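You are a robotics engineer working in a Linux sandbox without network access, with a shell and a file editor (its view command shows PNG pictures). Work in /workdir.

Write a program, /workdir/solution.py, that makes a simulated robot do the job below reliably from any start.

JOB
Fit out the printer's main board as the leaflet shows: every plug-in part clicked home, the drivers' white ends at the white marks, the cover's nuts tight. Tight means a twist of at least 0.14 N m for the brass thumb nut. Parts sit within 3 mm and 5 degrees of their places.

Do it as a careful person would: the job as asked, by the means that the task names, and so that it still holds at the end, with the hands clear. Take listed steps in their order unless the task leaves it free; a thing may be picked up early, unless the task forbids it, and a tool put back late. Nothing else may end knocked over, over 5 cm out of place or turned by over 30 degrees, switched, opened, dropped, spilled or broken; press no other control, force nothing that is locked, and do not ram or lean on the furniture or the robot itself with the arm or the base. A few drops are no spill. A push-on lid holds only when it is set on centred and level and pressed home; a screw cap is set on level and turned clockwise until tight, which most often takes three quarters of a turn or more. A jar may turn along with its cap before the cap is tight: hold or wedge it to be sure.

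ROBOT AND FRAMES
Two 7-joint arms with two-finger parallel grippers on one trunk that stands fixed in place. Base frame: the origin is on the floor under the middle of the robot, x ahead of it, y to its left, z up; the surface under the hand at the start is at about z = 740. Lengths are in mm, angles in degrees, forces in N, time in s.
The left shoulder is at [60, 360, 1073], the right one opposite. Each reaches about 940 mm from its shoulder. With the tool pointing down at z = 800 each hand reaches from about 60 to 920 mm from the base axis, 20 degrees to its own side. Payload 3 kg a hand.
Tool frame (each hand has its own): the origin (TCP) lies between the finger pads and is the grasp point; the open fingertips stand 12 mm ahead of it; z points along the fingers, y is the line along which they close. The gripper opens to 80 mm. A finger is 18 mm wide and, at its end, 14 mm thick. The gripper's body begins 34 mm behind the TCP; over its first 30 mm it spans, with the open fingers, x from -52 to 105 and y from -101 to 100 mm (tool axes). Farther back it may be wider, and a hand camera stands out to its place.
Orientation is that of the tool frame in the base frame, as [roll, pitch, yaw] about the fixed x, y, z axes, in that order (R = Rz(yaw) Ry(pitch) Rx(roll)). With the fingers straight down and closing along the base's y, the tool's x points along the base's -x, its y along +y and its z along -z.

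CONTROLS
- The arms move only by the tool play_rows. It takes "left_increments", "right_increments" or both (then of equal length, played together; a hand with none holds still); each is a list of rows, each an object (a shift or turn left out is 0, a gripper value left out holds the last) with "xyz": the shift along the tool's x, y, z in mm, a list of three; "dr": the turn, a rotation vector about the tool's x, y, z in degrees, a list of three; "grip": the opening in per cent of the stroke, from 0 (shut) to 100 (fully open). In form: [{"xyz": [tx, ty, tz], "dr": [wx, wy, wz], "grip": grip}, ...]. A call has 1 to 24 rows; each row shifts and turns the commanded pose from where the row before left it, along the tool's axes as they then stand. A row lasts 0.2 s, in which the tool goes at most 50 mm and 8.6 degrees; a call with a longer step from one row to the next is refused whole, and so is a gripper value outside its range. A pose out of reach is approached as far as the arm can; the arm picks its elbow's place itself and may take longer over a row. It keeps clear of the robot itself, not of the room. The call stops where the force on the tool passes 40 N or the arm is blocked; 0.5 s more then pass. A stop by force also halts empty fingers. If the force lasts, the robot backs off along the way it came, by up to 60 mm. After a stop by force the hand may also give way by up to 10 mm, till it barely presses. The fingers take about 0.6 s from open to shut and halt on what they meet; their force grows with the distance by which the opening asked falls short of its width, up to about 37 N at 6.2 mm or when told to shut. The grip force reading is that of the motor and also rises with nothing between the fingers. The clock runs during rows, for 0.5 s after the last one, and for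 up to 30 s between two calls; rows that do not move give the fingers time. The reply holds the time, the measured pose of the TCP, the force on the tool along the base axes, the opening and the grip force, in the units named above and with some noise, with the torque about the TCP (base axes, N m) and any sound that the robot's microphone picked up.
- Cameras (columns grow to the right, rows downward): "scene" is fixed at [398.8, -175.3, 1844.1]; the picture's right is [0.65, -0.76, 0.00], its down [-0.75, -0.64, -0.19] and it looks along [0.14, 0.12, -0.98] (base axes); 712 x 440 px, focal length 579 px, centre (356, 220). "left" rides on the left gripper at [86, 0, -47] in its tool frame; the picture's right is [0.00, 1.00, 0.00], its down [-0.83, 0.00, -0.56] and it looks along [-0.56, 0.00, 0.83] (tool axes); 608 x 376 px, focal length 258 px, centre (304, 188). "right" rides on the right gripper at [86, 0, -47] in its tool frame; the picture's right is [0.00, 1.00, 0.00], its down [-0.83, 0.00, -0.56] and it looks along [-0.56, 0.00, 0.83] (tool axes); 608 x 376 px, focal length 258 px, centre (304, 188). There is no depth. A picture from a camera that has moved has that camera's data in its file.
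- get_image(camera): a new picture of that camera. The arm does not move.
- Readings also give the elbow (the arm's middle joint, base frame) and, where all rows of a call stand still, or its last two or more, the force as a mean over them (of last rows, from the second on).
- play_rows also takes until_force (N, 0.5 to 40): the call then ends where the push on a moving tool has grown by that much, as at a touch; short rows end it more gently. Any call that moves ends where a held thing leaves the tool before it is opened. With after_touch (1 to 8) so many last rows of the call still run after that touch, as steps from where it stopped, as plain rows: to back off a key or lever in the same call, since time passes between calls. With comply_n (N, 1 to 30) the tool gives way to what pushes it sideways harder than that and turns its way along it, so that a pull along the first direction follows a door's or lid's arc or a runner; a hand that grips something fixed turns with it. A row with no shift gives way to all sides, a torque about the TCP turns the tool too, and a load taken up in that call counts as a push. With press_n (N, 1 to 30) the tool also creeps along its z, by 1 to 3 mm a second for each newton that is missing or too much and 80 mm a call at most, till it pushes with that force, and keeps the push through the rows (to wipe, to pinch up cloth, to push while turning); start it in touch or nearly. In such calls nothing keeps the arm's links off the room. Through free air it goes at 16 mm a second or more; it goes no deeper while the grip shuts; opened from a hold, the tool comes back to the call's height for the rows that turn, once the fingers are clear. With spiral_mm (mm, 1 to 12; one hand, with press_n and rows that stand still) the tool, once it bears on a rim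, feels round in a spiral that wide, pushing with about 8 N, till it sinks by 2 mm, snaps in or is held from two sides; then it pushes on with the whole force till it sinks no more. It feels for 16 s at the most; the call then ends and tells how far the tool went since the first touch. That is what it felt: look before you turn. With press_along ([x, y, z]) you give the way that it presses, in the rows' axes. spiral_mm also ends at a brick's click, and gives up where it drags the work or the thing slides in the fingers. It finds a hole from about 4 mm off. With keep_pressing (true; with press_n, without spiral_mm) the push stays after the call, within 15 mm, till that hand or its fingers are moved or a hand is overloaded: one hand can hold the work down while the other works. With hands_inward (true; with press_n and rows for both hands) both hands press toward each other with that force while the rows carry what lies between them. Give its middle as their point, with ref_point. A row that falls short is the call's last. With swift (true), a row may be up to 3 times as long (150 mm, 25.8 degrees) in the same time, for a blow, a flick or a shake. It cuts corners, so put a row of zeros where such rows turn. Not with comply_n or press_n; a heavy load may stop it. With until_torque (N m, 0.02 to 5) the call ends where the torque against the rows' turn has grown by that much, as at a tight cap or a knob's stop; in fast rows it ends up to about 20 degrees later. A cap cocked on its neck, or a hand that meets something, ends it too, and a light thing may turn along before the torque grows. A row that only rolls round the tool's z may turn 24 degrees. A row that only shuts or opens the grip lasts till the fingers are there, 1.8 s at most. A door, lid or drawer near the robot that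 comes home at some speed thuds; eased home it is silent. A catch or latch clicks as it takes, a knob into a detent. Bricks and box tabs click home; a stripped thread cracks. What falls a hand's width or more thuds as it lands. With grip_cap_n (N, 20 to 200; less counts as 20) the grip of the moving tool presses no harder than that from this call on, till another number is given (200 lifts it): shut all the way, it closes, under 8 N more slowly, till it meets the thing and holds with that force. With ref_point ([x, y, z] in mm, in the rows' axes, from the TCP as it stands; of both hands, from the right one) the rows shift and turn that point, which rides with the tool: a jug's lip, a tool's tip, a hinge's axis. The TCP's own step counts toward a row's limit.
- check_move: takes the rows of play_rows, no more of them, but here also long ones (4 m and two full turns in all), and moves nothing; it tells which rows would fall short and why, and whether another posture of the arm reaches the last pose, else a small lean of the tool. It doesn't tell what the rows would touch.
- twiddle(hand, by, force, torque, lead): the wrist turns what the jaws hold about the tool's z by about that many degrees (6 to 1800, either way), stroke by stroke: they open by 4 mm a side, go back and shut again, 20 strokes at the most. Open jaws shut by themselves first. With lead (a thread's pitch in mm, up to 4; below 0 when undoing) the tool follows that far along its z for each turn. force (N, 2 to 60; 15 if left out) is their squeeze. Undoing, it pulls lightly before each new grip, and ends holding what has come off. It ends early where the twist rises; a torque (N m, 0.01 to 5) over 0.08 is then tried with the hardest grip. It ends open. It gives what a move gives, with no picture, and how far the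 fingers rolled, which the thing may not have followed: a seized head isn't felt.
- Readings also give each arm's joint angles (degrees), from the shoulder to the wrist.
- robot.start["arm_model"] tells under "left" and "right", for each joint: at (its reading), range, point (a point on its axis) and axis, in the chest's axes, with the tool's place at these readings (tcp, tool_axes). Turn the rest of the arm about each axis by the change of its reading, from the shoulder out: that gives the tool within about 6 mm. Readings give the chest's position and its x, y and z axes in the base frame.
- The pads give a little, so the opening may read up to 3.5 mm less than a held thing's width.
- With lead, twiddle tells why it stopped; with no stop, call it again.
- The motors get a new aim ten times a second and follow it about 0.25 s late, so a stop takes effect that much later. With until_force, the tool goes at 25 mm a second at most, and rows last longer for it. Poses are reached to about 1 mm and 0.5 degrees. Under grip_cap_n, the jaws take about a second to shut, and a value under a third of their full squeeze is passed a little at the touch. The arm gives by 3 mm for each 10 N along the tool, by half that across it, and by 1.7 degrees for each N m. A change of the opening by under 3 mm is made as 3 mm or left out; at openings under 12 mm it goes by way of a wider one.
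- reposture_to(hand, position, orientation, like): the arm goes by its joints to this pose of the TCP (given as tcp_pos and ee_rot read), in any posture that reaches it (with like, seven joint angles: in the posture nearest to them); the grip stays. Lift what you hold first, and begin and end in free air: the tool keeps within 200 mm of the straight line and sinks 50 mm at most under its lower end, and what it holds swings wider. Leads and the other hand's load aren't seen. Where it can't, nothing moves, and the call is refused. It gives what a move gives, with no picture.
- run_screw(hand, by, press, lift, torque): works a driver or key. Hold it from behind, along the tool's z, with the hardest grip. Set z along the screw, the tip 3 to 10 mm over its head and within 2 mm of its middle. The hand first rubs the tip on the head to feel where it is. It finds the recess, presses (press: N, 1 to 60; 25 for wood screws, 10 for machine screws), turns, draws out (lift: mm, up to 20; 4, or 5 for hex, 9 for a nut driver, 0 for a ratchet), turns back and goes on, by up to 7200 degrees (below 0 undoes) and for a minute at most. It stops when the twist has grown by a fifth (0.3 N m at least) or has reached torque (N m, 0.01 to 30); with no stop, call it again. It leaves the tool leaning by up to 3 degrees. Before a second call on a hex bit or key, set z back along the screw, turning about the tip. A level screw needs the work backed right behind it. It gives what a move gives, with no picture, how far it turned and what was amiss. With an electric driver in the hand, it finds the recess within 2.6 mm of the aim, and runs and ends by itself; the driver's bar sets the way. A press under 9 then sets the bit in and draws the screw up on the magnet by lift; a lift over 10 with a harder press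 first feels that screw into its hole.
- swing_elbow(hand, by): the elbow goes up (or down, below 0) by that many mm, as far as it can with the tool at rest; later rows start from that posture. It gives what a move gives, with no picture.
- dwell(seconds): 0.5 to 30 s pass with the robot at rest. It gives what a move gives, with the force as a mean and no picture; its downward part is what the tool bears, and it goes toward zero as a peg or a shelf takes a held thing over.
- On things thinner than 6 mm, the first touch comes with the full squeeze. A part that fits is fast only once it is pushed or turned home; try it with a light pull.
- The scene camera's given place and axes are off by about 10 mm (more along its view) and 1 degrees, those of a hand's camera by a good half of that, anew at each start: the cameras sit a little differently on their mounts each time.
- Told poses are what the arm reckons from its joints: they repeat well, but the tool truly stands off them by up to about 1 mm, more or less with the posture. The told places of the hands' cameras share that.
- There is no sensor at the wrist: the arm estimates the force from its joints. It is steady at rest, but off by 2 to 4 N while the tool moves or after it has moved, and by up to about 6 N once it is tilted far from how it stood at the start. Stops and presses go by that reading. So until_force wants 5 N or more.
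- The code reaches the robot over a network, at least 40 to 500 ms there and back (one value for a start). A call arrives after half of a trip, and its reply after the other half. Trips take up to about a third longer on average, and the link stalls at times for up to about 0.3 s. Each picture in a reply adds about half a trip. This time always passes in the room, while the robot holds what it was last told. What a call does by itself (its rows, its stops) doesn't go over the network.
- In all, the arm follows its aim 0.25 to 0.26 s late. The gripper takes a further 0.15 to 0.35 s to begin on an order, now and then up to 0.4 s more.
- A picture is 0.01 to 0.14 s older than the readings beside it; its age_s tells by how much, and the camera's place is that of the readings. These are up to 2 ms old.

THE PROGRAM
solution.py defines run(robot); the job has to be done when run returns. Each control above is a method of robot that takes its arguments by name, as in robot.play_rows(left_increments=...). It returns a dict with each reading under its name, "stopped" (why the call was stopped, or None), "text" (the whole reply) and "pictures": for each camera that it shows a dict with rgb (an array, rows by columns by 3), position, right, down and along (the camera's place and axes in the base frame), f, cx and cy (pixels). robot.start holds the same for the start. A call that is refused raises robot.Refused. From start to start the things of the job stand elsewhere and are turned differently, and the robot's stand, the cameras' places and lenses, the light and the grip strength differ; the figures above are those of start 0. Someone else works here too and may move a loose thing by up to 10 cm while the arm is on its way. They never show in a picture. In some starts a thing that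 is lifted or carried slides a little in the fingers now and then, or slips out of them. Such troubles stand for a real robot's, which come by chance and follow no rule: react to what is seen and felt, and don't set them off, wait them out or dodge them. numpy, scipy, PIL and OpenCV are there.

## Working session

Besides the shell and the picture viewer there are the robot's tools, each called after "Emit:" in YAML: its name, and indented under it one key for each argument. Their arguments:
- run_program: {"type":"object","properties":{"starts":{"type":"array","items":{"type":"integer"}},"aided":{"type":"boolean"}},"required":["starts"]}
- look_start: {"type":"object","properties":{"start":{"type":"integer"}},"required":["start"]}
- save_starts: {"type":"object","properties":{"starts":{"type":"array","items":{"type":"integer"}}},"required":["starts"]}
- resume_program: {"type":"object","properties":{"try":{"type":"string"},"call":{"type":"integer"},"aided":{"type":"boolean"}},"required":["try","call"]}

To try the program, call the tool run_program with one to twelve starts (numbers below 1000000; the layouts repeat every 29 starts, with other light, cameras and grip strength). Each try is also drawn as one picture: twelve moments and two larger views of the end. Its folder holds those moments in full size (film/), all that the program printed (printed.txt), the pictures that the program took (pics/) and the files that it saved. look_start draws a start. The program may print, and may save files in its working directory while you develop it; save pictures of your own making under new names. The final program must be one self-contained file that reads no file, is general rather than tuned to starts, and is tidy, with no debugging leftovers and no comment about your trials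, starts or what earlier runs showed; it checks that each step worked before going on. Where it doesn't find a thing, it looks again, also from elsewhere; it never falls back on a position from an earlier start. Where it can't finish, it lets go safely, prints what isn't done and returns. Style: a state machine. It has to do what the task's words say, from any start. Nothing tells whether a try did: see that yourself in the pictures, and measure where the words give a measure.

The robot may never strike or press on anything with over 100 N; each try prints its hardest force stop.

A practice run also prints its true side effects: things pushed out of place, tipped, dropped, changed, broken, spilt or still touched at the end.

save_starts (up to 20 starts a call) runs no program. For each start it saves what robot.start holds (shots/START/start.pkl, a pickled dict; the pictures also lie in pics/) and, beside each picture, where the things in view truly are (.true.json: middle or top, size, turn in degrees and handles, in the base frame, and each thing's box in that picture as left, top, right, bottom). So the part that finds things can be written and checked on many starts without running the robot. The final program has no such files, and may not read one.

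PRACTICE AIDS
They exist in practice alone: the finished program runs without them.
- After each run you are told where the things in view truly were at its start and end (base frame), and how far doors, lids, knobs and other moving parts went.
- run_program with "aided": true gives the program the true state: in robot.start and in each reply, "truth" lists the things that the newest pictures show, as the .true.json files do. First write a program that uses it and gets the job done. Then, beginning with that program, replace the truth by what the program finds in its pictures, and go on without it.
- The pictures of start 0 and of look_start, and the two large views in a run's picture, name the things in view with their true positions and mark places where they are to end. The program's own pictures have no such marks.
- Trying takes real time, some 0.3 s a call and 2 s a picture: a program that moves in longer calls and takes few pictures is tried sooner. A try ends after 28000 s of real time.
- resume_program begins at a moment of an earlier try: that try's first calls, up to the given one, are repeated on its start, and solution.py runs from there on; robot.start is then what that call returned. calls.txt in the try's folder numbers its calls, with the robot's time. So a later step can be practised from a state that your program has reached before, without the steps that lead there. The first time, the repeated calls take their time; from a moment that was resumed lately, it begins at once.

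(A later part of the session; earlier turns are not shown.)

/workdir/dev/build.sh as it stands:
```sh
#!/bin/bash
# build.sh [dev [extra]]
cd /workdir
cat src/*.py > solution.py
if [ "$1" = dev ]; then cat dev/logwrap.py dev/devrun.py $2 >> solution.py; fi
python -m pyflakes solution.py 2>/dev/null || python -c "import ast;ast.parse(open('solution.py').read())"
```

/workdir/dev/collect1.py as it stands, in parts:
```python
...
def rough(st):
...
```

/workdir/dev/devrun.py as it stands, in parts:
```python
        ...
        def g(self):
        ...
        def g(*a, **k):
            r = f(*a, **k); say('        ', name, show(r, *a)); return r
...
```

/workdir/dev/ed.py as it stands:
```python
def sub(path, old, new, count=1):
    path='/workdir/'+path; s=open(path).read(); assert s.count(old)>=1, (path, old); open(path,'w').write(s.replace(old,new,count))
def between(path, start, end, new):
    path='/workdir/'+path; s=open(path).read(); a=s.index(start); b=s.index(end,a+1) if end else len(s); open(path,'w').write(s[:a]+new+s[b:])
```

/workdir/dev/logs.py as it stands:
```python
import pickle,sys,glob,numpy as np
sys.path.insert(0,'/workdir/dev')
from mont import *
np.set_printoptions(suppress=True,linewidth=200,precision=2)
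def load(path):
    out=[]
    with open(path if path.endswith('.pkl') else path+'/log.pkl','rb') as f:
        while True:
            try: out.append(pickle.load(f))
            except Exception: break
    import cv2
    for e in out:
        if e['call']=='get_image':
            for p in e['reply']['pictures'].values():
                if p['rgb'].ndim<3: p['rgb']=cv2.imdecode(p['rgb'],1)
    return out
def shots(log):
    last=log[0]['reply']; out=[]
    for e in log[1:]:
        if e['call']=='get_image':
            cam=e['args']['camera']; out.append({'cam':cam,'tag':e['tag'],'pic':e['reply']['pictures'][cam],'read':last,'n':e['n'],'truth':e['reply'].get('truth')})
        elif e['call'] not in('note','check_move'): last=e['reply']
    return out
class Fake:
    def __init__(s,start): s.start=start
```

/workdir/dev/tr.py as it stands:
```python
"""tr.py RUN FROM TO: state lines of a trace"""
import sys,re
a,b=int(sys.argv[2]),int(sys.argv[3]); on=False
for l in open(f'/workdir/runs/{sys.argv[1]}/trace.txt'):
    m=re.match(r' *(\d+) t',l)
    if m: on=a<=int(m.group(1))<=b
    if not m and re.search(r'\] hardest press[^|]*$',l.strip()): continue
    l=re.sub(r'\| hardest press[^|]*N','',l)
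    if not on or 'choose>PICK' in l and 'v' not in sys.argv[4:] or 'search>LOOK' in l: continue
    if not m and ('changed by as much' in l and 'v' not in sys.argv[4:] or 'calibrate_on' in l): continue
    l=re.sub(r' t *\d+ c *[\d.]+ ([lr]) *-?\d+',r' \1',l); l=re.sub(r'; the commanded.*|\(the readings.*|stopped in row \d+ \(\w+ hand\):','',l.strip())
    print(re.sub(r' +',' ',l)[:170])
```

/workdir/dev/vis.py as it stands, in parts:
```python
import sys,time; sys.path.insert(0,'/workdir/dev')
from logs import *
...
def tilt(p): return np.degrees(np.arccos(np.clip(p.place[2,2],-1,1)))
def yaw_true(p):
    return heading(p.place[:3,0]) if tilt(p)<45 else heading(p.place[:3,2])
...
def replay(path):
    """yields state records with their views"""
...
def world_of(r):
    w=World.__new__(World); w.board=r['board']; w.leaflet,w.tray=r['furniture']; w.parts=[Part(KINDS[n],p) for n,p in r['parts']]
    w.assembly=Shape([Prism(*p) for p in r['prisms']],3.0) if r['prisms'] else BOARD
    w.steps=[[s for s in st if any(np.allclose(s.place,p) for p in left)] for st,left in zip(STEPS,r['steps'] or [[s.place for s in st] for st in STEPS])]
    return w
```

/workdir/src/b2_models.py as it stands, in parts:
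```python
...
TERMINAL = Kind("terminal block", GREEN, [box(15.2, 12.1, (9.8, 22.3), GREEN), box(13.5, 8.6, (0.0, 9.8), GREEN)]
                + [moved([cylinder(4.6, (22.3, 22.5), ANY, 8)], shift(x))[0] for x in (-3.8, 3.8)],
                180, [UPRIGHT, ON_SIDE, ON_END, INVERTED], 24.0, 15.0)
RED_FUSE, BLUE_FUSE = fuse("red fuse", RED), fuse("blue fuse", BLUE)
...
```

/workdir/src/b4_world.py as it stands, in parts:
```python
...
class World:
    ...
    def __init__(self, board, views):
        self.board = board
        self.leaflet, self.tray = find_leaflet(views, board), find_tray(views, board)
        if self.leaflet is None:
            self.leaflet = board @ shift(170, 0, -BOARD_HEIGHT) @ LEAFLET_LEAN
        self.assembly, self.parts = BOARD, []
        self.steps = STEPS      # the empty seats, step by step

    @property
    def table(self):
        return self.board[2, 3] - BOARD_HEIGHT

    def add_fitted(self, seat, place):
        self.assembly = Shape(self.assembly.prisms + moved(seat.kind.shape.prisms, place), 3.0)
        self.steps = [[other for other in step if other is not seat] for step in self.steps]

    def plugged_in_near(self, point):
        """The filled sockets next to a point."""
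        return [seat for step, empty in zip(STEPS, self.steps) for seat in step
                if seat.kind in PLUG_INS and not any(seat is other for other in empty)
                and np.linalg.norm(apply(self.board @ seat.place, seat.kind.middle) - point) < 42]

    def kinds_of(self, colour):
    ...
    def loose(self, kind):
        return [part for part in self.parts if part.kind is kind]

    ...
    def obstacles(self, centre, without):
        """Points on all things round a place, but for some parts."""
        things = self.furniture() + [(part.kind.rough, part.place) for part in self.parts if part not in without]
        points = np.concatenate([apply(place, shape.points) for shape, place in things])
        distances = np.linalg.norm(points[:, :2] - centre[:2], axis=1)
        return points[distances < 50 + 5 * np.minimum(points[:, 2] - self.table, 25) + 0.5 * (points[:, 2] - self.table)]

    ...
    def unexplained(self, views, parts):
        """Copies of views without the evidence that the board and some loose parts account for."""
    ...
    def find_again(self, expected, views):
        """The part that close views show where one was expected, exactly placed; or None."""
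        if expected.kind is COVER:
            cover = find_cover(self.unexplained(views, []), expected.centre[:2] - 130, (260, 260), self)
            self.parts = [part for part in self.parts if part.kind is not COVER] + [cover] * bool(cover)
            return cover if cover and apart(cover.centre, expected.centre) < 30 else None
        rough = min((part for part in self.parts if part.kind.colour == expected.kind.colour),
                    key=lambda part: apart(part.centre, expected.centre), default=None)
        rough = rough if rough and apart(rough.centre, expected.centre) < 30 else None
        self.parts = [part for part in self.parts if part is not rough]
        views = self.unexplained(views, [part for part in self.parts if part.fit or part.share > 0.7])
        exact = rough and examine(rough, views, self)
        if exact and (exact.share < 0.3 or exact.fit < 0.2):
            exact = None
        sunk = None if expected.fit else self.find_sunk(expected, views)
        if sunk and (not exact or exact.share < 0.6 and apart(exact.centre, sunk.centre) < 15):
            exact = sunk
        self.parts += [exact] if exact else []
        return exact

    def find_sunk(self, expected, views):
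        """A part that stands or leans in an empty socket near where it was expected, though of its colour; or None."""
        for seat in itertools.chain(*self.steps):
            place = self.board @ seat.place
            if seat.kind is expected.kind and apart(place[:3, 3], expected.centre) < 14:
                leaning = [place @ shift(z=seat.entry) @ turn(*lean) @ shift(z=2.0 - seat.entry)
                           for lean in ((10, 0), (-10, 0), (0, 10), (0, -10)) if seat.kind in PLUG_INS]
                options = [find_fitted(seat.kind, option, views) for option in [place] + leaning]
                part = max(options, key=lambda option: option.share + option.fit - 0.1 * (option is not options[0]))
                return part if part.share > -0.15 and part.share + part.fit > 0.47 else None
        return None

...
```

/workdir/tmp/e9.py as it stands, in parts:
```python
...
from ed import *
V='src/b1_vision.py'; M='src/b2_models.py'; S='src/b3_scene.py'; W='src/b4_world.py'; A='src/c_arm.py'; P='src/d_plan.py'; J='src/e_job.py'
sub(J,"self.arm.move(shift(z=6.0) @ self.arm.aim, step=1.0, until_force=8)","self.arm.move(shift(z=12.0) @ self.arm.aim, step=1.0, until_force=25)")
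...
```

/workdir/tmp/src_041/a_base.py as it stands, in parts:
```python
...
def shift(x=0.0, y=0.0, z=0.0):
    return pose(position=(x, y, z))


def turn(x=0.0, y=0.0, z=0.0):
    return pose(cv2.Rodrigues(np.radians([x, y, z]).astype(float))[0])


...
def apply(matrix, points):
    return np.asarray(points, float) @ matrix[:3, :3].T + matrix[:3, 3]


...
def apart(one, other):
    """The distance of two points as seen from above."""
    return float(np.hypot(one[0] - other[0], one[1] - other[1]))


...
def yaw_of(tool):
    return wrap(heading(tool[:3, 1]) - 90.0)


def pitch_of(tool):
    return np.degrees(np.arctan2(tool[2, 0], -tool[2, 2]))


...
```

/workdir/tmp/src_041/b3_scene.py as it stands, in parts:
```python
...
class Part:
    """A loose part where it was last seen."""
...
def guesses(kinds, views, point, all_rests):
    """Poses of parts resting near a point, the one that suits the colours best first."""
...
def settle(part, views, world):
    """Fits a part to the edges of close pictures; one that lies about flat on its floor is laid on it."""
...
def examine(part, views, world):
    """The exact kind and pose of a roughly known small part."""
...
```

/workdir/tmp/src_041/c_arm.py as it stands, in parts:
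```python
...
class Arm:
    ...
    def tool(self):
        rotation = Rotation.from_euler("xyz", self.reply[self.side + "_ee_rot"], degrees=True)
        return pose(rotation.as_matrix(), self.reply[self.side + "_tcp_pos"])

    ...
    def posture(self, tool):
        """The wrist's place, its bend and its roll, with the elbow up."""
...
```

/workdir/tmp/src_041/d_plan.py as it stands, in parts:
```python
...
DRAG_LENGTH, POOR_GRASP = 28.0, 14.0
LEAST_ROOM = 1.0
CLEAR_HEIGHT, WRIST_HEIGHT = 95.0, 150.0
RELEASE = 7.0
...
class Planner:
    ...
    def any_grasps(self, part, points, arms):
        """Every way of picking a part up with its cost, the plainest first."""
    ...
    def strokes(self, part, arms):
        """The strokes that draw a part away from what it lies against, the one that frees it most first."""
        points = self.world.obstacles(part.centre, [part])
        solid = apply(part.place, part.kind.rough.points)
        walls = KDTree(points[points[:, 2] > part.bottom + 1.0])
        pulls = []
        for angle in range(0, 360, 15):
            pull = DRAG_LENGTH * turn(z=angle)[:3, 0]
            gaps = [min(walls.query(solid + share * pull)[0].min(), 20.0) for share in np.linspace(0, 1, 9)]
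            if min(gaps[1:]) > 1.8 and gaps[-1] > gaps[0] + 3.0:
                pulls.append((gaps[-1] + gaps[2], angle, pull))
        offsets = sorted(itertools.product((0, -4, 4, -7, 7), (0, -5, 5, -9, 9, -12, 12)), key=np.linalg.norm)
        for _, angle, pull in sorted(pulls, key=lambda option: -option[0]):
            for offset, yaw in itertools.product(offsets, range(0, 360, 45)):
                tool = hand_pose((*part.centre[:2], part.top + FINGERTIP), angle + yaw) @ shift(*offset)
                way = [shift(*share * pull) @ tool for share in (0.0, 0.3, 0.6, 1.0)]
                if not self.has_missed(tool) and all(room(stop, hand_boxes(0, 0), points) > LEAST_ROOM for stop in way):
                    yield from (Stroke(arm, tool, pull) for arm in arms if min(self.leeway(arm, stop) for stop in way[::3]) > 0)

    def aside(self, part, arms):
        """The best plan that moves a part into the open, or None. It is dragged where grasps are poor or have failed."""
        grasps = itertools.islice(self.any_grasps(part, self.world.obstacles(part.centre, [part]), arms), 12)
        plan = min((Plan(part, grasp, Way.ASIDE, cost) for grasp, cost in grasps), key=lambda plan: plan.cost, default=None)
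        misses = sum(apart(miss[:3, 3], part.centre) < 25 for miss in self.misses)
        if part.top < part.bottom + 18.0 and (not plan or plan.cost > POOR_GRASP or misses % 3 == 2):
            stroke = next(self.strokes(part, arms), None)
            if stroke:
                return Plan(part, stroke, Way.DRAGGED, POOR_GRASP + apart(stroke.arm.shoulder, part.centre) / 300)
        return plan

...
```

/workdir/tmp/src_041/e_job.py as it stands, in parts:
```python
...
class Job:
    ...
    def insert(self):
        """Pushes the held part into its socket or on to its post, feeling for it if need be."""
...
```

```bash
cd /workdir; export OMP_NUM_THREADS=1 OPENBLAS_NUM_THREADS=1; mv src tmp/src_new; cp -r tmp/src_041 src; python dev/tlook.py '0*' 024_start17:364 040_start53:144 040_start55:256 040_start74:964| cut -c1-200; rm -r src; mv tmp/src_new src;  python dev/tlook.py '0*' 024_start17:364 040_start53:144; python dev/tr.py 024_start17 350 380 | cut -c1-150; python dev/tr.py 040_start74 950 985 | cut -c1-150
```

```text
024_start17:364 1s MISSED terminal block [552.0, -124.0, 748.0] t90
040_start53:144 10s driver d1.7 a1 t79 s0.78 f0.68; FALSE terminal block [646. -96. 768.] s0.37
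040_start55:256 2s MISSED blue fuse [600.0, -50.0, 766.0] t98
040_start74:964 1s sleeve d99.0 a99 tNone s0.80 f0.57; FALSE sleeve [731. -94. 774.] s0.80
4 cases 4 bad; cpu mean 3.4 max 9.8
024_start17:364 1s MISSED terminal block [552.0, -124.0, 748.0] t90
040_start53:144 7s driver d1.7 a1 t79 s0.78 f0.68; FALSE terminal block [645. -96. 767.] s0.41
2 cases 2 bad; cpu mean 4.0 max 7.2
361 r aim>SEARCH gap 0.0 held [-0.4 0. 26.3] p0.3 s1.00 f0.00 seat [-28. -3.] board [0. 0. 0.]
364 r look>CHOOSE
368 l choose>LOOK red fuse [492. -87. 741.] TO_OTHER_HAND o12 p-0
371 l look>CHOOSE red fuse [494.2 -74.5 741.7] y-103 t90 s0.88 f0.88
375 l pick>HAND_OVER gap 17.8 held [ 2.9 -0. 11.4] p-89.9 s1.00 f0.00
find_offered d [0.1 0.2 1.1] rot [-0.8 0.1 -0. ] s0.87 f0.93
find_offered d [ 0.2 -0.9 0.3] rot [ 0.5 0. -0. ] s0.84 f0.84
954 r pick>AIM gap 11.6 held [ 0.3 0. 38.1] p-0.1 s1.00 f0.00
961 r aim>SEARCH gap 0.0 held [ 0.3 0. 38.1] p-0.1 s1.00 f0.00 seat [50. 75.] board [0. 0. 0.]
find_fitted d [ 0.9 -0.1 -0.9] s0.78 f0.51
964 r look>CHOOSE sleeve [731.2 -94.4 754.1] y-5 t0 s0.80 f0.57
968 r pick>INSERT gap 11.6 held [ 0.1 -0. 35.9] p-0.0 s1.00 f0.00
976 r insert>CHECK off [ 1.4 -0.2 -0. ]
find_fitted d [ 0.1 -0.4 -0.6] s0.87 f0.46
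976 r check>CHOOSE
979 r choose>LOOK cover [ 705. -546. 755.] TO_SEAT o12 p0 c2
979 r look>CHOOSE cover [ 706. -546.4 739.9] y72 t0 s0.86 f0.63
984 r pick>AIM gap 39.6 held [-0.4 0. 21.3] p0.2 s1.00 f0.00
```

```bash
cd /workdir; export OMP_NUM_THREADS=1 OPENBLAS_NUM_THREADS=1; cat > tmp/g10.py <<'E'
import sys; sys.path.insert(0,'/workdir/dev')
from vis import *
R=replay('runs/040_start50')
for n in (377,400,448,500):
    i,r=[(i,r) for i,r in enumerate(R) if r['n']==int(n) and r['state']=='choose'][0]
    w=world_of(r); P=Planner(w,r['arms']); p=w.loose(RED_FUSE)[0]
    print(p.centre,p.bottom,p.top,tilt(p))
    pts=w.obstacles(p.centre,[p]); solid=apply(p.place,p.kind.rough.points); walls=KDTree(pts[pts[:,2]>p.bottom+1])
    for angle in (0,165,180,195):
        pull = DRAG_LENGTH * turn(z=angle)[:3, 0]
        print('  ',angle,np.array([min(walls.query(solid + share * pull)[0].min(), 20.0) for share in np.linspace(0, 1, 9)]))
    s=next(P.strokes(p,P.arms),None); print(s and (s.tool[:3,3],yaw_of(s.tool),s.pull))
E
python tmp/g10.py
```

```text
[ 597.77 -132.95  762.6 ] 756.1491130804899 775.7491133285819 179.99999914622634
   0 [1.41 1.32 1.36 1.37 1.3  1.36 1.38 1.28 2.26]
   165 [ 1.41  1.42  0.71  0.48  1.35  0.41  3.72  7.1  10.47]
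   180 [ 1.41  1.48  1.41  1.41  1.51  1.72  4.66  8.07 11.53]
   195 [ 1.41  0.6   0.67  1.1   0.94  0.51  3.73  7.12 10.52]
None
[ 597.3  -133.3   762.34] 755.8856195918386 775.4856198384877 180.0
   0 [1.33 1.11 1.12 1.33 1.16 1.2  1.34 1.14 2.08]
   165 [ 1.33  1.25  0.51  0.55  1.23  0.58  3.89  7.24 10.63]
   180 [ 1.33  1.44  1.44  1.55  1.74  1.98  4.85  8.23 11.68]
   195 [ 1.33  0.79  0.55  1.12  1.14  0.62  3.84  7.24 10.64]
None
[ 597.58 -132.87  762.32] 755.8731927568252 775.4731927752752 180.0
   0 [1.71 1.76 1.76 1.78 1.77 1.84 1.82 1.74 2.63]
   165 [ 1.71  1.11  0.61  0.85  1.39  0.25  3.65  7.   10.39]
   180 [ 1.71  1.74  1.81  1.71  1.76  1.9   4.69  8.05 11.5 ]
   195 [ 1.71  0.84  0.58  1.01  1.21  0.44  3.62  6.98 10.36]
None
[ 597.39 -134.07  762.32] 755.8694298672991 775.4694299059482 179.99999914622634
   0 [0.22 0.29 0.71 0.49 0.53 0.85 1.2  1.23 2.09]
   165 [ 0.22  1.06  1.51  0.77  0.05  0.54  3.7   7.15 10.46]
   180 [ 0.22  0.69  0.25  0.28  0.74  1.21  4.71  8.2  11.68]
   195 [ 0.22  0.55  1.14  0.56  0.54  0.29  3.7   7.07 10.51]
None
```

```bash
cd /workdir; export OMP_NUM_THREADS=1 OPENBLAS_NUM_THREADS=1; python - <<'E'
import sys; sys.path.insert(0,'dev')
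from ed import *
sub('src/d_plan.py',"if min(gaps[1:]) > 1.8 and","if min(gaps[1:]) > np.clip(0.9 * gaps[0], 1.0, 1.8) and",1)
sub('src/d_plan.py',"if part.top < part.bottom + 18.0 and (not plan or plan.cost > POOR_GRASP or misses % 3 == 2):","if not plan or part.top < part.bottom + 18.0 and (plan.cost > POOR_GRASP or misses % 3 == 2):",1)
E
python tmp/g10.py | grep -v "^   "; python dev/mkresume.py 040_start50 377 until="red fuse"
```

```text
[ 597.77 -132.95  762.6 ] 756.1491130804899 775.7491133285819 179.99999914622634
(array([ 597.77, -128.95,  788.05]), np.float64(90.0), array([-28.,   0.,   0.]))
[ 597.3  -133.3   762.34] 755.8856195918386 775.4856198384877 180.0
(array([ 597.3 , -129.3 ,  787.79]), np.float64(90.0), array([-28.,   0.,   0.]))
[ 597.58 -132.87  762.32] 755.8731927568252 775.4731927752752 180.0
(array([ 597.58, -128.87,  787.77]), np.float64(90.0), array([-28.,   0.,   0.]))
[ 597.39 -134.07  762.32] 755.8694298672991 775.4694299059482 179.99999914622634
None
```

Emit:
resume_program:
  try: "040_start50"
  call: 377
  aided: true

```text
start 50: the program ran to its end; ended at 956 s after 96 calls; force stops 0; side effects: none; picture: runs/042_start50/film.png
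truly, at the start (base frame, mm): spacer sleeve middle [534.0, 0.0, 760.0], turned 1.0 degrees; spacer sleeve middle [604.0, 200.0, 760.0], turned -177.0 degrees; spacer sleeve middle [824.0, 205.0, 760.0], turned 72.0 degrees; spacer sleeve middle [655.0, 71.0, 760.0], turned 49.0 degrees; fan cover middle [682.0, -317.0, 752.0], turned -150.0 degrees; motor driver middle [635.0, 271.0, 751.0], turned 65.0 degrees; motor driver middle [519.0, 222.0, 751.0], turned 148.0 degrees; motor driver middle [382.0, 52.0, 751.0], turned -70.0 degrees; motor driver middle [429.0, -35.0, 751.0], turned -102.0 degrees; motor driver middle [617.0, 44.0, 751.0], turned -40.0 degrees; terminal block middle [502.0, -263.0, 751.0], turned -174.0 degrees; terminal block middle [480.0, -169.0, 751.0], turned -127.0 degrees; red fuse middle [662.0, 123.0, 743.0], turned -44.0 degrees; blue fuse middle [460.0, 57.0, 743.0], turned 110.0 degrees; yellow relay middle [518.0, -210.0, 753.0], turned 148.0 degrees; brass thumb nut middle [755.0, 248.0, 748.0], turned -105.0 degrees
truly, at the end (base frame, mm): spacer sleeve middle [534.0, 0.0, 760.0], turned 1.0 degrees; spacer sleeve middle [604.0, 200.0, 760.0], turned -177.0 degrees; spacer sleeve middle [824.0, 205.0, 760.0], turned 72.0 degrees; spacer sleeve middle [655.0, 71.0, 760.0], turned 49.0 degrees; motor driver middle [650.0, -120.0, 767.0], turned -89.0 degrees; motor driver middle [650.0, -176.0, 767.0], turned -90.0 degrees; motor driver middle [650.0, -64.0, 767.0], turned -90.0 degrees; motor driver middle [650.0, -92.0, 767.0], turned -90.0 degrees; motor driver middle [650.0, -148.0, 767.0], turned -90.0 degrees; terminal block middle [480.0, -169.0, 751.0], turned -127.0 degrees; red fuse middle [602.0, -123.0, 766.0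], turned -90.0 degrees; blue fuse middle [602.0, -142.0, 765.0], turned 90.0 degrees; yellow relay middle [602.0, -170.0, 769.0], turned 90.0 degrees; brass thumb nut middle [755.0, 248.0, 748.0], turned -105.0 degrees; brass thumb nut middle [554.0, 137.0, 748.0], turned -68.0 degrees; brass thumb nut middle [606.0, 116.0, 748.0], turned -88.0 degrees
Not done: 2 x terminal block
Not done: 4 x sleeve
Not done: 1 x cover
Not done: 4 x nut
```

```bash
cd /workdir; export OMP_NUM_THREADS=1 OPENBLAS_NUM_THREADS=1; python dev/tr.py 042_start50 0 100 | cut -c1-150; python dev/mkresume.py 040_start51 754 until="terminal block" 2>&1 | tail -n2; grep -n "choose>" runs/040_start51/trace.txt | sed -n '/ 74[0-9] t/,/ 77[0-9] t/p' | cut -c1-120
```

```text
0 r choose>LOOK red fuse [ 598. -133. 763.] DRAG [-28. 0. 0.]
find_fitted d [0.1 0.1 0.2] s-0.47 f0.42
find_fitted d [-0.1 0.2 -0.4] s-0.53 f0.44
find_fitted d [-0. 0.2 -0.6] s-0.53 f0.36
find_fitted d [ 0. 0.1 -0.5] s-0.46 f0.40
find_fitted d [ 0. -0. -1.1] s-0.55 f0.33
3 r look>CHOOSE
7 r choose>SURVEY
7 r survey>CHOOSE 12 parts ['[ 630.5 -119.9 756.2] y0 t0', '[ 630.3 -120.4 755.9] y-0 t0']
25 r choose>LOOK red fuse [ 602. -123. 769.] ASIDE o3 p-0 c8
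find_fitted d [-0. -0.1 0.3] s-0.37 f0.47
find_fitted d [ 0.2 -0.1 -0.4] s-0.36 f0.48
find_fitted d [-0.2 -0.2 -0.8] s-0.36 f0.43
find_fitted d [-0.1 0.3 -0.2] s-0.32 f0.54
find_fitted d [-0.1 0.1 -1.1] s-0.42 f0.52
25 r look>CHOOSE red fuse [ 597.6 -133.2 775.7] y92 t180 s0.37 f0.79
29 r choose>DRAG red fuse [ 598. -133. 762.] DRAG [-28. 0. 0.]
29 r drag>LOOK
36 r look>CHOOSE red fuse [ 579.6 -131.8 775.7] y-90 t180 s0.34 f0.51
40 r pick>SET_DOWN gap 4.8 held [ 5.5 -0. -0.2] p-166.1 s1.00 f0.00
49 r set_down>CHOOSE
53 r choose>PRESS_HOME red fuse [ 580. -132. 762.] ASIDE o3 p14 c11
53 r press_home>CHOOSE
59 l choose>LOOK red fuse [471. 30. 746.] TO_OTHER_HAND o12 p0 c2
62 l look>CHOOSE red fuse [469.7 29.6 759.8] y91 t180 s0.74 f0.90
66 l pick>HAND_OVER gap 17.9 held [ 0.1 0. -0.1] p180.0 s1.00 f0.00
find_offered d [ 0.6 -0.3 0. ] rot [-0.2 0. 0. ] s0.81 f0.97
find_offered d [-0.3 0.6 0.3] rot [-0.6 -0. -0. ] s0.77 f0.79
72 r hand_over>AIM gap 18.2 held [-0.2 0. 26.1] p0.2 s1.00 f0.00
87 r aim>INSERT gap 18.2 held [-0.2 0.1 26.7] p0.2 s0.74 f0.67 seat [-28. -3.] board [0.1 0.2 0. ]
93 play_rows {'press_n': 25.0} [602.7, -122.7, 781.1] heard: snap
92 r insert>CHECK off [ 0.4 0.5 -1. ]
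find_fitted d [ 0.2 -0. -0.2] s0.75 f0.40
93 r check>CHOOSE
                                                                                              ^
NameError: name 'r' is not defined
228: 740 t1636 c 0.1 r  -8 choose>LOOK terminal block [ 394. -153.  755.] TO_SEAT o12 p-0 c1
230: 744 t1642 c 0.0 r -12 choose>PICK terminal block [ 394. -153.  755.] TO_SEAT o12 p0 c1
236: 758 t1669 c 1.0 r -29 choose>LOOK terminal block [ 621. -212.  761.] ASIDE o12 p-27 c7
238: 762 t1680 c 1.9 r -31 choose>LOOK terminal block [ 681. -211.  755.] ASIDE o8 p27 c11
240: 766 t1690 c 0.1 r -25 choose>LOOK terminal block [ 492. -104.  745.] TO_OTHER_HAND o12 p-0 c2
242: 770 t1698 c 0.9 r -26 choose>LOOK terminal block [ 567. -207.  754.] ASIDE o5 p-14 c9
```

```bash
cd /workdir; export OMP_NUM_THREADS=1 OPENBLAS_NUM_THREADS=1; grep -n " choose>" runs/040_start51/trace.txt | sed -n '/ 85[0-9] t/,/ 90[0-9] t/p' | cut -c1-120 | head -8; python dev/mkresume.py 040_start51 869 until="terminal block" && echo built
```

```text
263: 850 t1892 c 0.1 r  16 choose>LOOK terminal block [466. -22. 755.] TO_SEAT o12 p-0 c2
265: 854 t1907 c 0.0 r  20 choose>PICK terminal block [465. -20. 755.] TO_SEAT o12 p-0 c2
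271: 869 t1938 c 0.0 r  12 choose>SURVEY terminal block [465. -20. 755.] TO_SEAT o12 p-0 c2
273: 891 t1977 c 2.0 r  14 choose>LOOK terminal block [ 581. -100.  769.] ASIDE o3 p-0 c8
275: 895 t1992 c 0.0 r   5 choose>SURVEY 
277: 913 t2031 c 0.6 r  18 choose>LOOK terminal block [ 555. -216.  788.] ASIDE o12 p-0 c2
279: 917 t2048 c 3.5 r   7 choose>LOOK terminal block [ 627. -215.  747.] ASIDE o3 p27 c21
281: 921 t2064 c 0.0 r   8 choose>SURVEY 
built
```

Emit:
resume_program:
  try: "040_start51"
  call: 869
  aided: true

```text
start 51: the program ran to its end; ended at 2234 s after 128 calls; force stops 0; side effects: none; picture: runs/043_start51/film.png
truly, at the start (base frame, mm): spacer sleeve middle [911.0, 194.0, 760.0], turned -161.0 degrees; spacer sleeve middle [378.0, 66.0, 760.0], turned -109.0 degrees; spacer sleeve middle [503.0, 104.0, 760.0], turned -55.0 degrees; spacer sleeve middle [537.0, 110.0, 760.0], turned 73.0 degrees; fan cover middle [685.0, -311.0, 752.0], turned 27.0 degrees; motor driver middle [565.0, 178.0, 751.0], turned -10.0 degrees; motor driver middle [450.0, 190.0, 751.0], turned 39.0 degrees; motor driver middle [351.0, 23.0, 751.0], turned -48.0 degrees; motor driver middle [398.0, -8.0, 751.0], turned -78.0 degrees; motor driver middle [505.0, 39.0, 751.0], turned -87.0 degrees; terminal block middle [394.0, -153.0, 751.0], turned 128.0 degrees; terminal block middle [521.0, -87.0, 751.0], turned -93.0 degrees; red fuse middle [507.0, -44.0, 743.0], turned -113.0 degrees; blue fuse middle [669.0, 91.0, 746.0], turned -1.0 degrees; yellow relay middle [483.0, -203.0, 753.0], turned 76.0 degrees; brass thumb nut middle [577.0, 231.0, 748.0], turned -62.0 degrees
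truly, at the end (base frame, mm): spacer sleeve middle [378.0, 66.0, 760.0], turned -109.0 degrees; spacer sleeve middle [503.0, 104.0, 760.0], turned -55.0 degrees; spacer sleeve middle [537.0, 110.0, 760.0], turned 73.0 degrees; fan cover middle [685.0, -311.0, 752.0], turned 27.0 degrees; motor driver middle [650.0, -92.0, 767.0], turned -91.0 degrees; motor driver middle [650.0, -64.0, 767.0], turned -90.0 degrees; motor driver middle [650.0, -120.0, 767.0], turned -90.0 degrees; motor driver middle [650.0, -176.0, 767.0], turned -89.0 degrees; motor driver middle [650.0, -148.0, 767.0], turned -90.0 degrees; terminal block middle [581.0, -100.0, 767.0], turned 94.0 degrees; terminal block middle [602.0, -95.0, 769.0], turned -90.0 degrees; red fuse middle [602.0, -123.0, 765.0], turned -90.0 degrees; blue fuse middle [602.0, -142.0, 765.0], turned 90.0 degrees; yellow relay middle [602.0, -170.0, 769.0], turned 90.0 degrees; brass thumb nut middle [577.0, 231.0, 748.0], turned -62.0 degrees; brass thumb nut middle [627.0, 165.0, 748.0], turned 12.0 degrees
Not done: 2 x terminal block
Not done: 4 x sleeve
Not done: 1 x cover
Not done: 4 x nut
```

```bash
cd /workdir; export OMP_NUM_THREADS=1 OPENBLAS_NUM_THREADS=1; python dev/tr.py 043_start51 0 200 | cut -c1-150
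```

```text
0 r choose>LOOK terminal block [ 620. -212. 759.] ASIDE o12 p-14 c9
0 r look>CHOOSE
4 r choose>SURVEY
4 r survey>CHOOSE 11 parts ['[ 630.1 -120.2 754.7] y-0 t0', '[ 629.9 -119.8 755.6] y0 t0']
22 r choose>LOOK terminal block [602. -96. 772.] ASIDE o3 p-0 c10
find_fitted d [0.2 0.1 1.3] s0.06 f0.56
find_fitted d [ 0.1 0.2 -0.2] s-0.09 f0.34
find_fitted d [-0.1 -0.1 -0.1] s-0.02 f0.24
find_fitted d [ 0. -0.2 -0.5] s-0.05 f0.35
find_fitted d [ 0. -0.1 -0.2] s-0.03 f0.31
22 r look>CHOOSE terminal block [ 581.2 -100.6 755.6] y93 t0 s0.33 f0.70
26 r pick>LOOK
32 r look>CHOOSE
36 r choose>PRESS_HOME terminal block [ 581. -101. 772.] TO_SEAT o8 p0 c5
36 r press_home>CHOOSE
43 r choose>SURVEY
43 r survey>CHOOSE 11 parts ['[ 630.1 -120.2 754.7] y-0 t0', '[ 629.9 -119.8 755.6] y0 t0']
65 r choose>LOOK terminal block [602. -68. 772.] TO_SEAT o8 p-0 c5
find_fitted d [0.3 0. 0.8] s-0.21 f0.25
find_fitted d [-0.1 -0.1 0.2] s-0.22 f0.37
find_fitted d [ 0. -0. 0.1] s-0.23 f0.20
find_fitted d [ 0.3 0.3 -0.6] s-0.20 f0.18
find_fitted d [0.2 0.1 0.7] s-0.22 f0.27
65 r look>CHOOSE
69 r choose>LOOK terminal block [ 581. -101. 772.] TO_SEAT o8 p-0 c5
69 r look>CHOOSE
73 r choose>SURVEY
73 r survey>CHOOSE 13 parts ['[ 630.1 -120.2 754.7] y-0 t0', '[ 629.9 -119.8 755.6] y0 t0']
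95 r choose>LOOK terminal block [582. -98. 770.] ASIDE o5 p-0 c9
95 r look>CHOOSE
99 r choose>SURVEY
99 r survey>CHOOSE 11 parts ['[ 630.1 -120.2 754.7] y-0 t0', '[ 629.9 -119.8 755.6] y0 t0']
121 r choose>LOOK terminal block [602. -68. 772.] ASIDE o12 p-0 c6
find_fitted d [-0.3 -0.4 0.2] s-0.18 f0.33
find_fitted d [ 0. -0.5 0.1] s-0.16 f0.35
find_fitted d [-0. -0.4 1. ] s-0.20 f0.26
find_fitted d [ 0.1 0.1 -0.4] s-0.16 f0.25
find_fitted d [ 0.2 0.1 -0.4] s-0.19 f0.26
121 r look>CHOOSE
125 r choose>SURVEY
125 r survey>FINISH 10 parts ['[ 630.1 -120.2 754.7] y-0 t0', '[ 629.9 -119.8 755.6] y0 t0']
125 r finish>END
```

```bash
cd /workdir; export OMP_NUM_THREADS=1 OPENBLAS_NUM_THREADS=1; python dev/calls.py 043_start51 26 43 | cut -c1-250
```

```text
26 pic right
-- choose
-- pick
27 r 15 [13.1 72.8 39. ] [20]  t 2002.4 [579.6, -100.6, 824.3] [-180.0, -0.1, -87.1] F [0.9, 1.8, -0.8] g 20.1  
28 pic right
29 r 3 [ 0.1  0.1 30.2]   t 2004.3 [579.8, -100.5, 794.0] [-180.0, -0.1, -87.6] F [0.7, 1.9, -0.3] g 20.1  
30 r 2 [ 0.2 -1.  -0.3]   t 2005.4 [581.2, -100.9, 794.3] [-180.0, -0.1, -87.6] F [-0.3, 1.6, 0.3] g 20.1  
31 r 7 [-0.  -0.  14.8]  {'until_force': 10} t 2006.7 [581.8, -101.1, 792.3] [-179.9, -0.1, -87.6] F [1.8, 1.1, 1.2] g 20.1  stopped in row 2 (right hand): the force on the tool changed by as much as was asked; the commanded pose now lies on the row'
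32 r 3 [  0.1  -0.1 -45. ]   t 2008.0 [580.4, -100.4, 836.8] [-180.0, -0.1, -87.6] F [0.8, 2.2, -0.4] g 20.1  
-- look
33 r 22 [ 31.3 -39.6 -26.2] [80]  t 2013.9 [575.1, -163.1, 863.8] [179.8, -0.3, 146.4] F [1.5, 2.4, -1.3] g 79.9  
34 pic right
35 r 6 [ -0. 110.   0.] [80]  t 2016.2 [635.9, -70.9, 863.5] [179.9, -0.3, 146.5] F [1.7, 1.0, -0.9] g 79.9  
36 pic right
-- choose
-- press_home
37 r 23 [ 43.5 -26.3  61.6] [0]  t 2029.1 [600.5, -122.5, 803.2] [180.0, 0.0, -90.1] F [1.3, 0.8, -0.1] g 0.0  
38 r 2 [0. 0. 7.]   t 2030.3 [600.7, -122.2, 795.5] [180.0, 0.0, -90.1] F [1.9, 1.3, -0.6] g 0.0  
39 r 2 [ 0.5 -0.9  0.4]   t 2031.5 [602.0, -123.0, 796.0] [180.0, 0.0, -90.1] F [2.0, 0.9, 0.6] g 0.0  
40 r 2 [-0.1  0.1  0.8]   t 2032.6 [602.0, -122.9, 794.6] [180.0, 0.0, -90.1] F [2.0, 1.9, 1.1] g 0.0  
41 r 7 [ 0.  0. 10.]  {'until_force': 7} t 2034.9 [601.8, -122.7, 787.4] [180.0, 0.0, -90.1] F [1.4, 1.2, 0.1] g 0.0  stopped in row 7 (right hand): the force on the tool changed by as much as was asked; the commanded pose now lies on the row's line,
42 r 6 [0 0 0]  {'press_n': 25.0} t 2036.8 [602.0, -122.0, 786.9] [-179.9, 0.0, -90.0] F [-8.6, -2.0, 24.4] g 0.0  
43 r 3 [  0.   -0.1 -45. ]   t 2038.2 [602.5, -123.0, 820.7] [180.0, 0.0, -90.1] F [1.9, 2.4, -0.8] g 0.0  
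-- choose
-- survey
```

```bash
cd /workdir; export OMP_NUM_THREADS=1 OPENBLAS_NUM_THREADS=1; cat > tmp/g2.py <<'E'
import sys; sys.path.insert(0,'/workdir/dev')
from vis import *
for run,ns in (('040_start51',(754,824,865,891,973,999,1013)),('043_start51',(22,32,69,95))):
  R=replay('runs/'+run)
  for n in ns:
    i,r=[(i,r) for i,r in enumerate(R) if r['n']==int(n) and r['views']][0]
    w=world_of(r); vs=w.unexplained(r['views'],[])
    c=(581,-100,769)
    p=examine(Part(TERMINAL,shift(*c)@shift(*-TERMINAL.middle)),vs,w)
    q=settle(Part(TERMINAL,shift(581,-100,756.3)@turn(z=94)),vs,w)
    G=guesses([TERMINAL],vs,np.array([581,-100,w.board[2,3]]),True)
    print(n,p and (p.centre,round(yaw_true(p)),round(tilt(p)),round(p.share,2),round(p.fit,2),round(p.score)),'true',round(q.share,2),round(q.fit,2),round(q.score))
    print('      ',[(round(yaw_true(g)),round(tilt(g)),round(apart(g.centre,c)),round(g.score/1000)) for g in G])
E
python tmp/g2.py | sed 's/np.float64//g'
```

```text
754 (array([ 581.06, -100.51,  771.65]), 94, 0, (0.32), 0.67, 42163) true 0.32 0.68 42513
       [(114, 90, 5, 39), (114, 0, 1, 38), (6, 180, 2, 36), (102, 90, 6, 36), (12, 0, 4, 35), (-72, 90, 6, 32), (-6, 180, 1, 31), (-48, 90, 5, 30)]
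824 (array([ 581.45, -100.71,  771.59]), 93, 0, (0.35), 0.73, 45595) true 0.35 0.73 45939
       [(84, 0, 1, 43), (60, 0, 4, 34), (-12, 180, 3, 32), (-12, 180, 4, 31), (-102, 90, 9, 28), (-78, 90, 8, 27), (-84, 90, 9, 26), (66, 90, 7, 21)]
865 (array([ 581.22, -100.54,  771.65]), 93, 0, (0.32), 0.62, 38987) true 0.32 0.62 38984
       [(102, 0, 1, 41), (114, 90, 5, 37), (108, 90, 6, 32), (24, 180, 3, 32), (66, 0, 1, 29), (-42, 90, 7, 28), (-48, 90, 7, 28), (-96, 180, 2, 28)]
891 (array([ 581.42, -100.82,  771.61]), 94, 0, (0.27), 0.72, 36441) true 0.27 0.72 36248
       [(84, 0, 1, 36), (48, 0, 4, 25), (-24, 180, 3, 22), (-12, 180, 5, 20), (84, 90, 6, 18), (-96, 90, 9, 18), (150, 90, 1, 18), (-84, 90, 9, 18)]
973 (array([ 581.17, -100.59,  771.57]), 96, 0, (0.27), 0.64, 35710) true 0.27 0.63 34988
       [(102, 0, 1, 39), (18, 90, 9, 38), (-84, 180, 3, 37), (6, 90, 7, 37), (-156, 90, 4, 36), (174, 90, 4, 35), (-138, 90, 2, 34), (66, 0, 0, 30)]
999 (array([ 581.36, -100.95,  771.63]), 95, 0, (0.17), 0.71, 23813) true 0.17 0.7 23798
       [(96, 0, 2, 22), (78, 90, 10, 22), (-90, 90, 7, 20), (24, 0, 5, 20), (-6, 180, 7, 18), (-90, 90, 13, 17), (0, 180, 6, 17), (78, 90, 10, 17)]
1013 (array([ 581.21, -100.22,  771.61]), 94, 0, (0.28), 0.79, 38676) true 0.28 0.79 38772
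       [(96, 0, 1, 38), (60, 180, 5, 36), (132, 90, 7, 35), (-90, 180, 4, 34), (-12, 0, 3, 34), (-174, 90, 6, 32), (6, 90, 10, 28), (-96, 90, 1, 26)]
22 (array([ 581.2 , -100.6 ,  771.63]), 93, 0, (0.33), 0.7, 44431) true 0.33 0.7 44600
       [(42, 0, 4, 39), (114, 0, 1, 38), (120, 90, 5, 38), (-60, 90, 10, 35), (102, 90, 5, 35), (-102, 180, 2, 33), (-54, 90, 10, 32), (6, 180, 4, 32)]
32 (array([ 581.45, -100.93,  771.63]), 93, 0, (0.29), 0.74, 38253) true 0.29 0.73 38193
       [(90, 0, 1, 37), (-12, 180, 3, 25), (48, 0, 3, 24), (-90, 180, 4, 20), (-108, 90, 9, 18), (168, 90, 3, 17), (-78, 90, 8, 16), (-12, 90, 3, 12)]
69 (array([ 580.95, -100.32,  771.58]), 97, 0, (0.3), 0.59, 37111) true 0.3 0.59 37359
       [(-84, 180, 3, 43), (24, 90, 8, 42), (12, 0, 5, 42), (84, 180, 4, 41), (168, 90, 5, 40), (0, 90, 10, 39), (114, 0, 1, 39), (-132, 90, 3, 39)]
95 (array([ 581.31, -100.99,  771.63]), 95, 0, (0.13), 0.74, 18802) true 0.12 0.74 18433
       [(102, 0, 3, 14), (96, 90, 7, 13), (30, 0, 6, 12), (6, 180, 3, 9), (-12, 180, 5, 9), (-108, 90, 7, 9), (-102, 90, 8, 9), (96, 90, 6, 8)]
```

```bash
cd /workdir; export OMP_NUM_THREADS=1 OPENBLAS_NUM_THREADS=1; python - <<'E'
import sys; sys.path.insert(0,'dev')
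from ed import *
between('src/b4_world.py','        rough = min((part for part in self.parts if part.kind.colour','    def find_sunk','''        alike = [part for part in self.parts if part.kind.colour == expected.kind.colour and apart(part.centre, expected.centre) < 30]
        rough = min(alike, key=lambda part: apart(part.centre, expected.centre), default=expected)
        self.parts = [part for part in self.parts if part is not rough]
        views = self.unexplained(views, [part for part in self.parts if part.fit or part.share > 0.7])
        exact = examine(rough, views, self)
        found = [exact] if exact and exact.credible else []
        sunk = None if expected.fit else self.find_sunk(expected, views)
        if sunk and not any(part.share > 0.6 and apart(part.centre, sunk.centre) < 15 for part in found):
            found = [sunk] + [part for part in found if apart(part.centre, sunk.centre) >= 15]
        self.parts += found
        return next(iter(found), None)

''')
sub('src/b3_scene.py','''    @property
    def certain(self):''','''    @property
    def credible(self):
        """Whether its colours, or else its edges, show that it is there."""
        return self.share > 0.3 and self.fit > 0.2 or self.share > 0.1 and self.fit > 0.55

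    @property
    def certain(self):''',1)
E
(time python dev/tlook.py '0*' hard) > tmp/t_hard2.txt 2>&1; diff <(sed 's/ [0-9]*s / /' tmp/t_hard.txt) <(sed 's/ [0-9]*s / /' tmp/t_hard2.txt) | cut -c1-200
```

```text
18c18
< 040_start51:891 MISSED terminal block [581.0, -100.0, 767.0] t0; MISSED terminal block [602.0, -96.0, 769.0] t0
---
> 040_start51:891 terminal block d0.9 a0 t0 s0.28 f0.72; MISSED terminal block [602.0, -96.0, 769.0] t0
28c28,32
< 230 cases 27 bad; cpu mean 3.1 max 11.9
---
> 230 cases 27 bad; cpu mean 3.6 max 15.3
> 
> real	6m58.296s
> user	13m35.342s
> sys	0m5.679s
```

```bash
cd /workdir; export OMP_NUM_THREADS=1 OPENBLAS_NUM_THREADS=1; cat > tmp/g3.py <<'E'
import sys; sys.path.insert(0,'/workdir/dev')
import vis
from vis import *
R=replay('runs/040_start74')
for n in (1142,1242):
    i,r=[(i,r) for i,r in enumerate(R) if r['n']==int(n) and r['state']=='choose'][0]
    w=world_of(r); P=Planner(w,r['arms']); p=w.parts[0]
    pts=w.obstacles(p.centre,[p])
    for wh,pit in ((150,vis.PITCHES),(150,(0,14,-14,27,-27,34,-34,40,-40)),(145,vis.PITCHES),(140,vis.PITCHES),(135,vis.PITCHES)):
        vis.WRIST_HEIGHT=wh; old=vis.PITCHES; vis.PITCHES=pit
        g=list(itertools.islice(P.any_grasps(p,pts,P.arms),3)); vis.PITCHES=old
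        print(n,wh,len(pit),[(round(c),a.arm.side,round(yaw_of(a.tool)),round(pitch_of(a.tool)),a.arm.posture(a.tool)[0].round()) for a,c in g])
E
python tmp/g3.py; (time python dev/tlook.py '0*' easy) > tmp/t_easy.txt 2>&1 &
sleep 1; echo started
```

```text
1142 150 7 []
1142 150 9 []
1142 145 7 [(10, 'right', -178, 40, array([ 699., -121.,  885.])), (10, 'right', -178, 40, array([ 698., -122.,  886.]))]
1142 140 7 [(8, 'right', -178, 40, array([ 698., -122.,  883.])), (9, 'right', -178, 40, array([ 696., -123.,  884.])), (10, 'right', -178, 40, array([ 699., -121.,  885.]))]
1142 135 7 [(8, 'right', -178, 40, array([ 698., -122.,  883.])), (9, 'right', -178, 40, array([ 696., -123.,  884.])), (10, 'right', -178, 40, array([ 699., -121.,  885.]))]
1242 150 7 []
1242 150 9 []
1242 145 7 []
1242 140 7 [(9, 'right', -178, 40, array([ 697., -122.,  881.]))]
1242 135 7 [(9, 'right', -178, 40, array([ 697., -122.,  881.]))]
started
```

```bash
cd /workdir; export OMP_NUM_THREADS=1 OPENBLAS_NUM_THREADS=1; sleep 20; sed -i 's/^CLEAR_HEIGHT, WRIST_HEIGHT = 95.0, 150.0/CLEAR_HEIGHT, WRIST_HEIGHT = 95.0, 140.0/' src/d_plan.py; python dev/mkresume.py 040_start74 1142 && grep -n "WRIST_HEIGHT =" solution.py
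```

```text
1289:CLEAR_HEIGHT, WRIST_HEIGHT = 95.0, 140.0
```

Emit:
resume_program:
  try: "040_start74"
  call: 1142
  aided: true

```text
start 74: the program ran to its end; ended at 3659 s after 229 calls; force stops 0; side effects: none; picture: runs/044_start74/film.png
truly, at the start (base frame, mm): spacer sleeve middle [537.0, 0.0, 760.0], turned -37.0 degrees; spacer sleeve middle [695.0, -21.0, 760.0], turned 31.0 degrees; spacer sleeve middle [612.0, -27.0, 760.0], turned 146.0 degrees; spacer sleeve middle [807.0, -105.0, 760.0], turned 49.0 degrees; fan cover middle [706.0, -547.0, 752.0], turned -108.0 degrees; motor driver middle [482.0, 108.0, 751.0], turned 69.0 degrees; motor driver middle [505.0, 55.0, 751.0], turned -145.0 degrees; motor driver middle [612.0, 32.0, 751.0], turned -82.0 degrees; motor driver middle [501.0, -34.0, 751.0], turned 170.0 degrees; motor driver middle [548.0, -101.0, 751.0], turned -45.0 degrees; terminal block middle [511.0, -252.0, 751.0], turned -3.0 degrees; terminal block middle [446.0, -455.0, 751.0], turned -138.0 degrees; red fuse middle [580.0, 161.0, 743.0], turned 42.0 degrees; blue fuse middle [855.0, -277.0, 743.0], turned 48.0 degrees; yellow relay middle [692.0, -399.0, 753.0], turned -83.0 degrees; brass thumb nut middle [610.0, 109.0, 748.0], turned -83.0 degrees
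truly, at the end (base frame, mm): spacer sleeve middle [730.0, -245.0, 776.0], turned -92.0 degrees; spacer sleeve middle [630.0, -245.0, 776.0], turned -13.0 degrees; spacer sleeve middle [630.0, -95.0, 776.0], turned 72.0 degrees; spacer sleeve middle [731.0, -95.0, 776.0], turned -17.0 degrees; fan cover middle [680.0, -169.0, 808.0], turned -90.0 degrees; motor driver middle [700.0, -198.0, 767.0], turned -90.0 degrees; motor driver middle [700.0, -170.0, 767.0], turned -90.0 degrees; motor driver middle [700.0, -226.0, 767.0], turned -91.0 degrees; terminal block middle [652.0, -118.0, 768.0], turned 90.0 degrees; terminal block middle [652.0, -146.0, 768.0], turned -90.0 degrees; red fuse middle [652.0, -173.0, 765.0], turned 90.0 degrees; blue fuse middle [652.0, -192.0, 765.0], turned -89.0 degrees; yellow relay middle [652.0, -220.0, 769.0], turned -90.0 degrees; brass thumb nut middle [630.0, -95.0, 808.0], turned 47.0 degrees; brass thumb nut middle [730.0, -245.0, 808.0], turned -4.0 degrees; brass thumb nut middle [630.0, -245.0, 808.0], turned 134.0 degrees
Not done: 1 x nut
```

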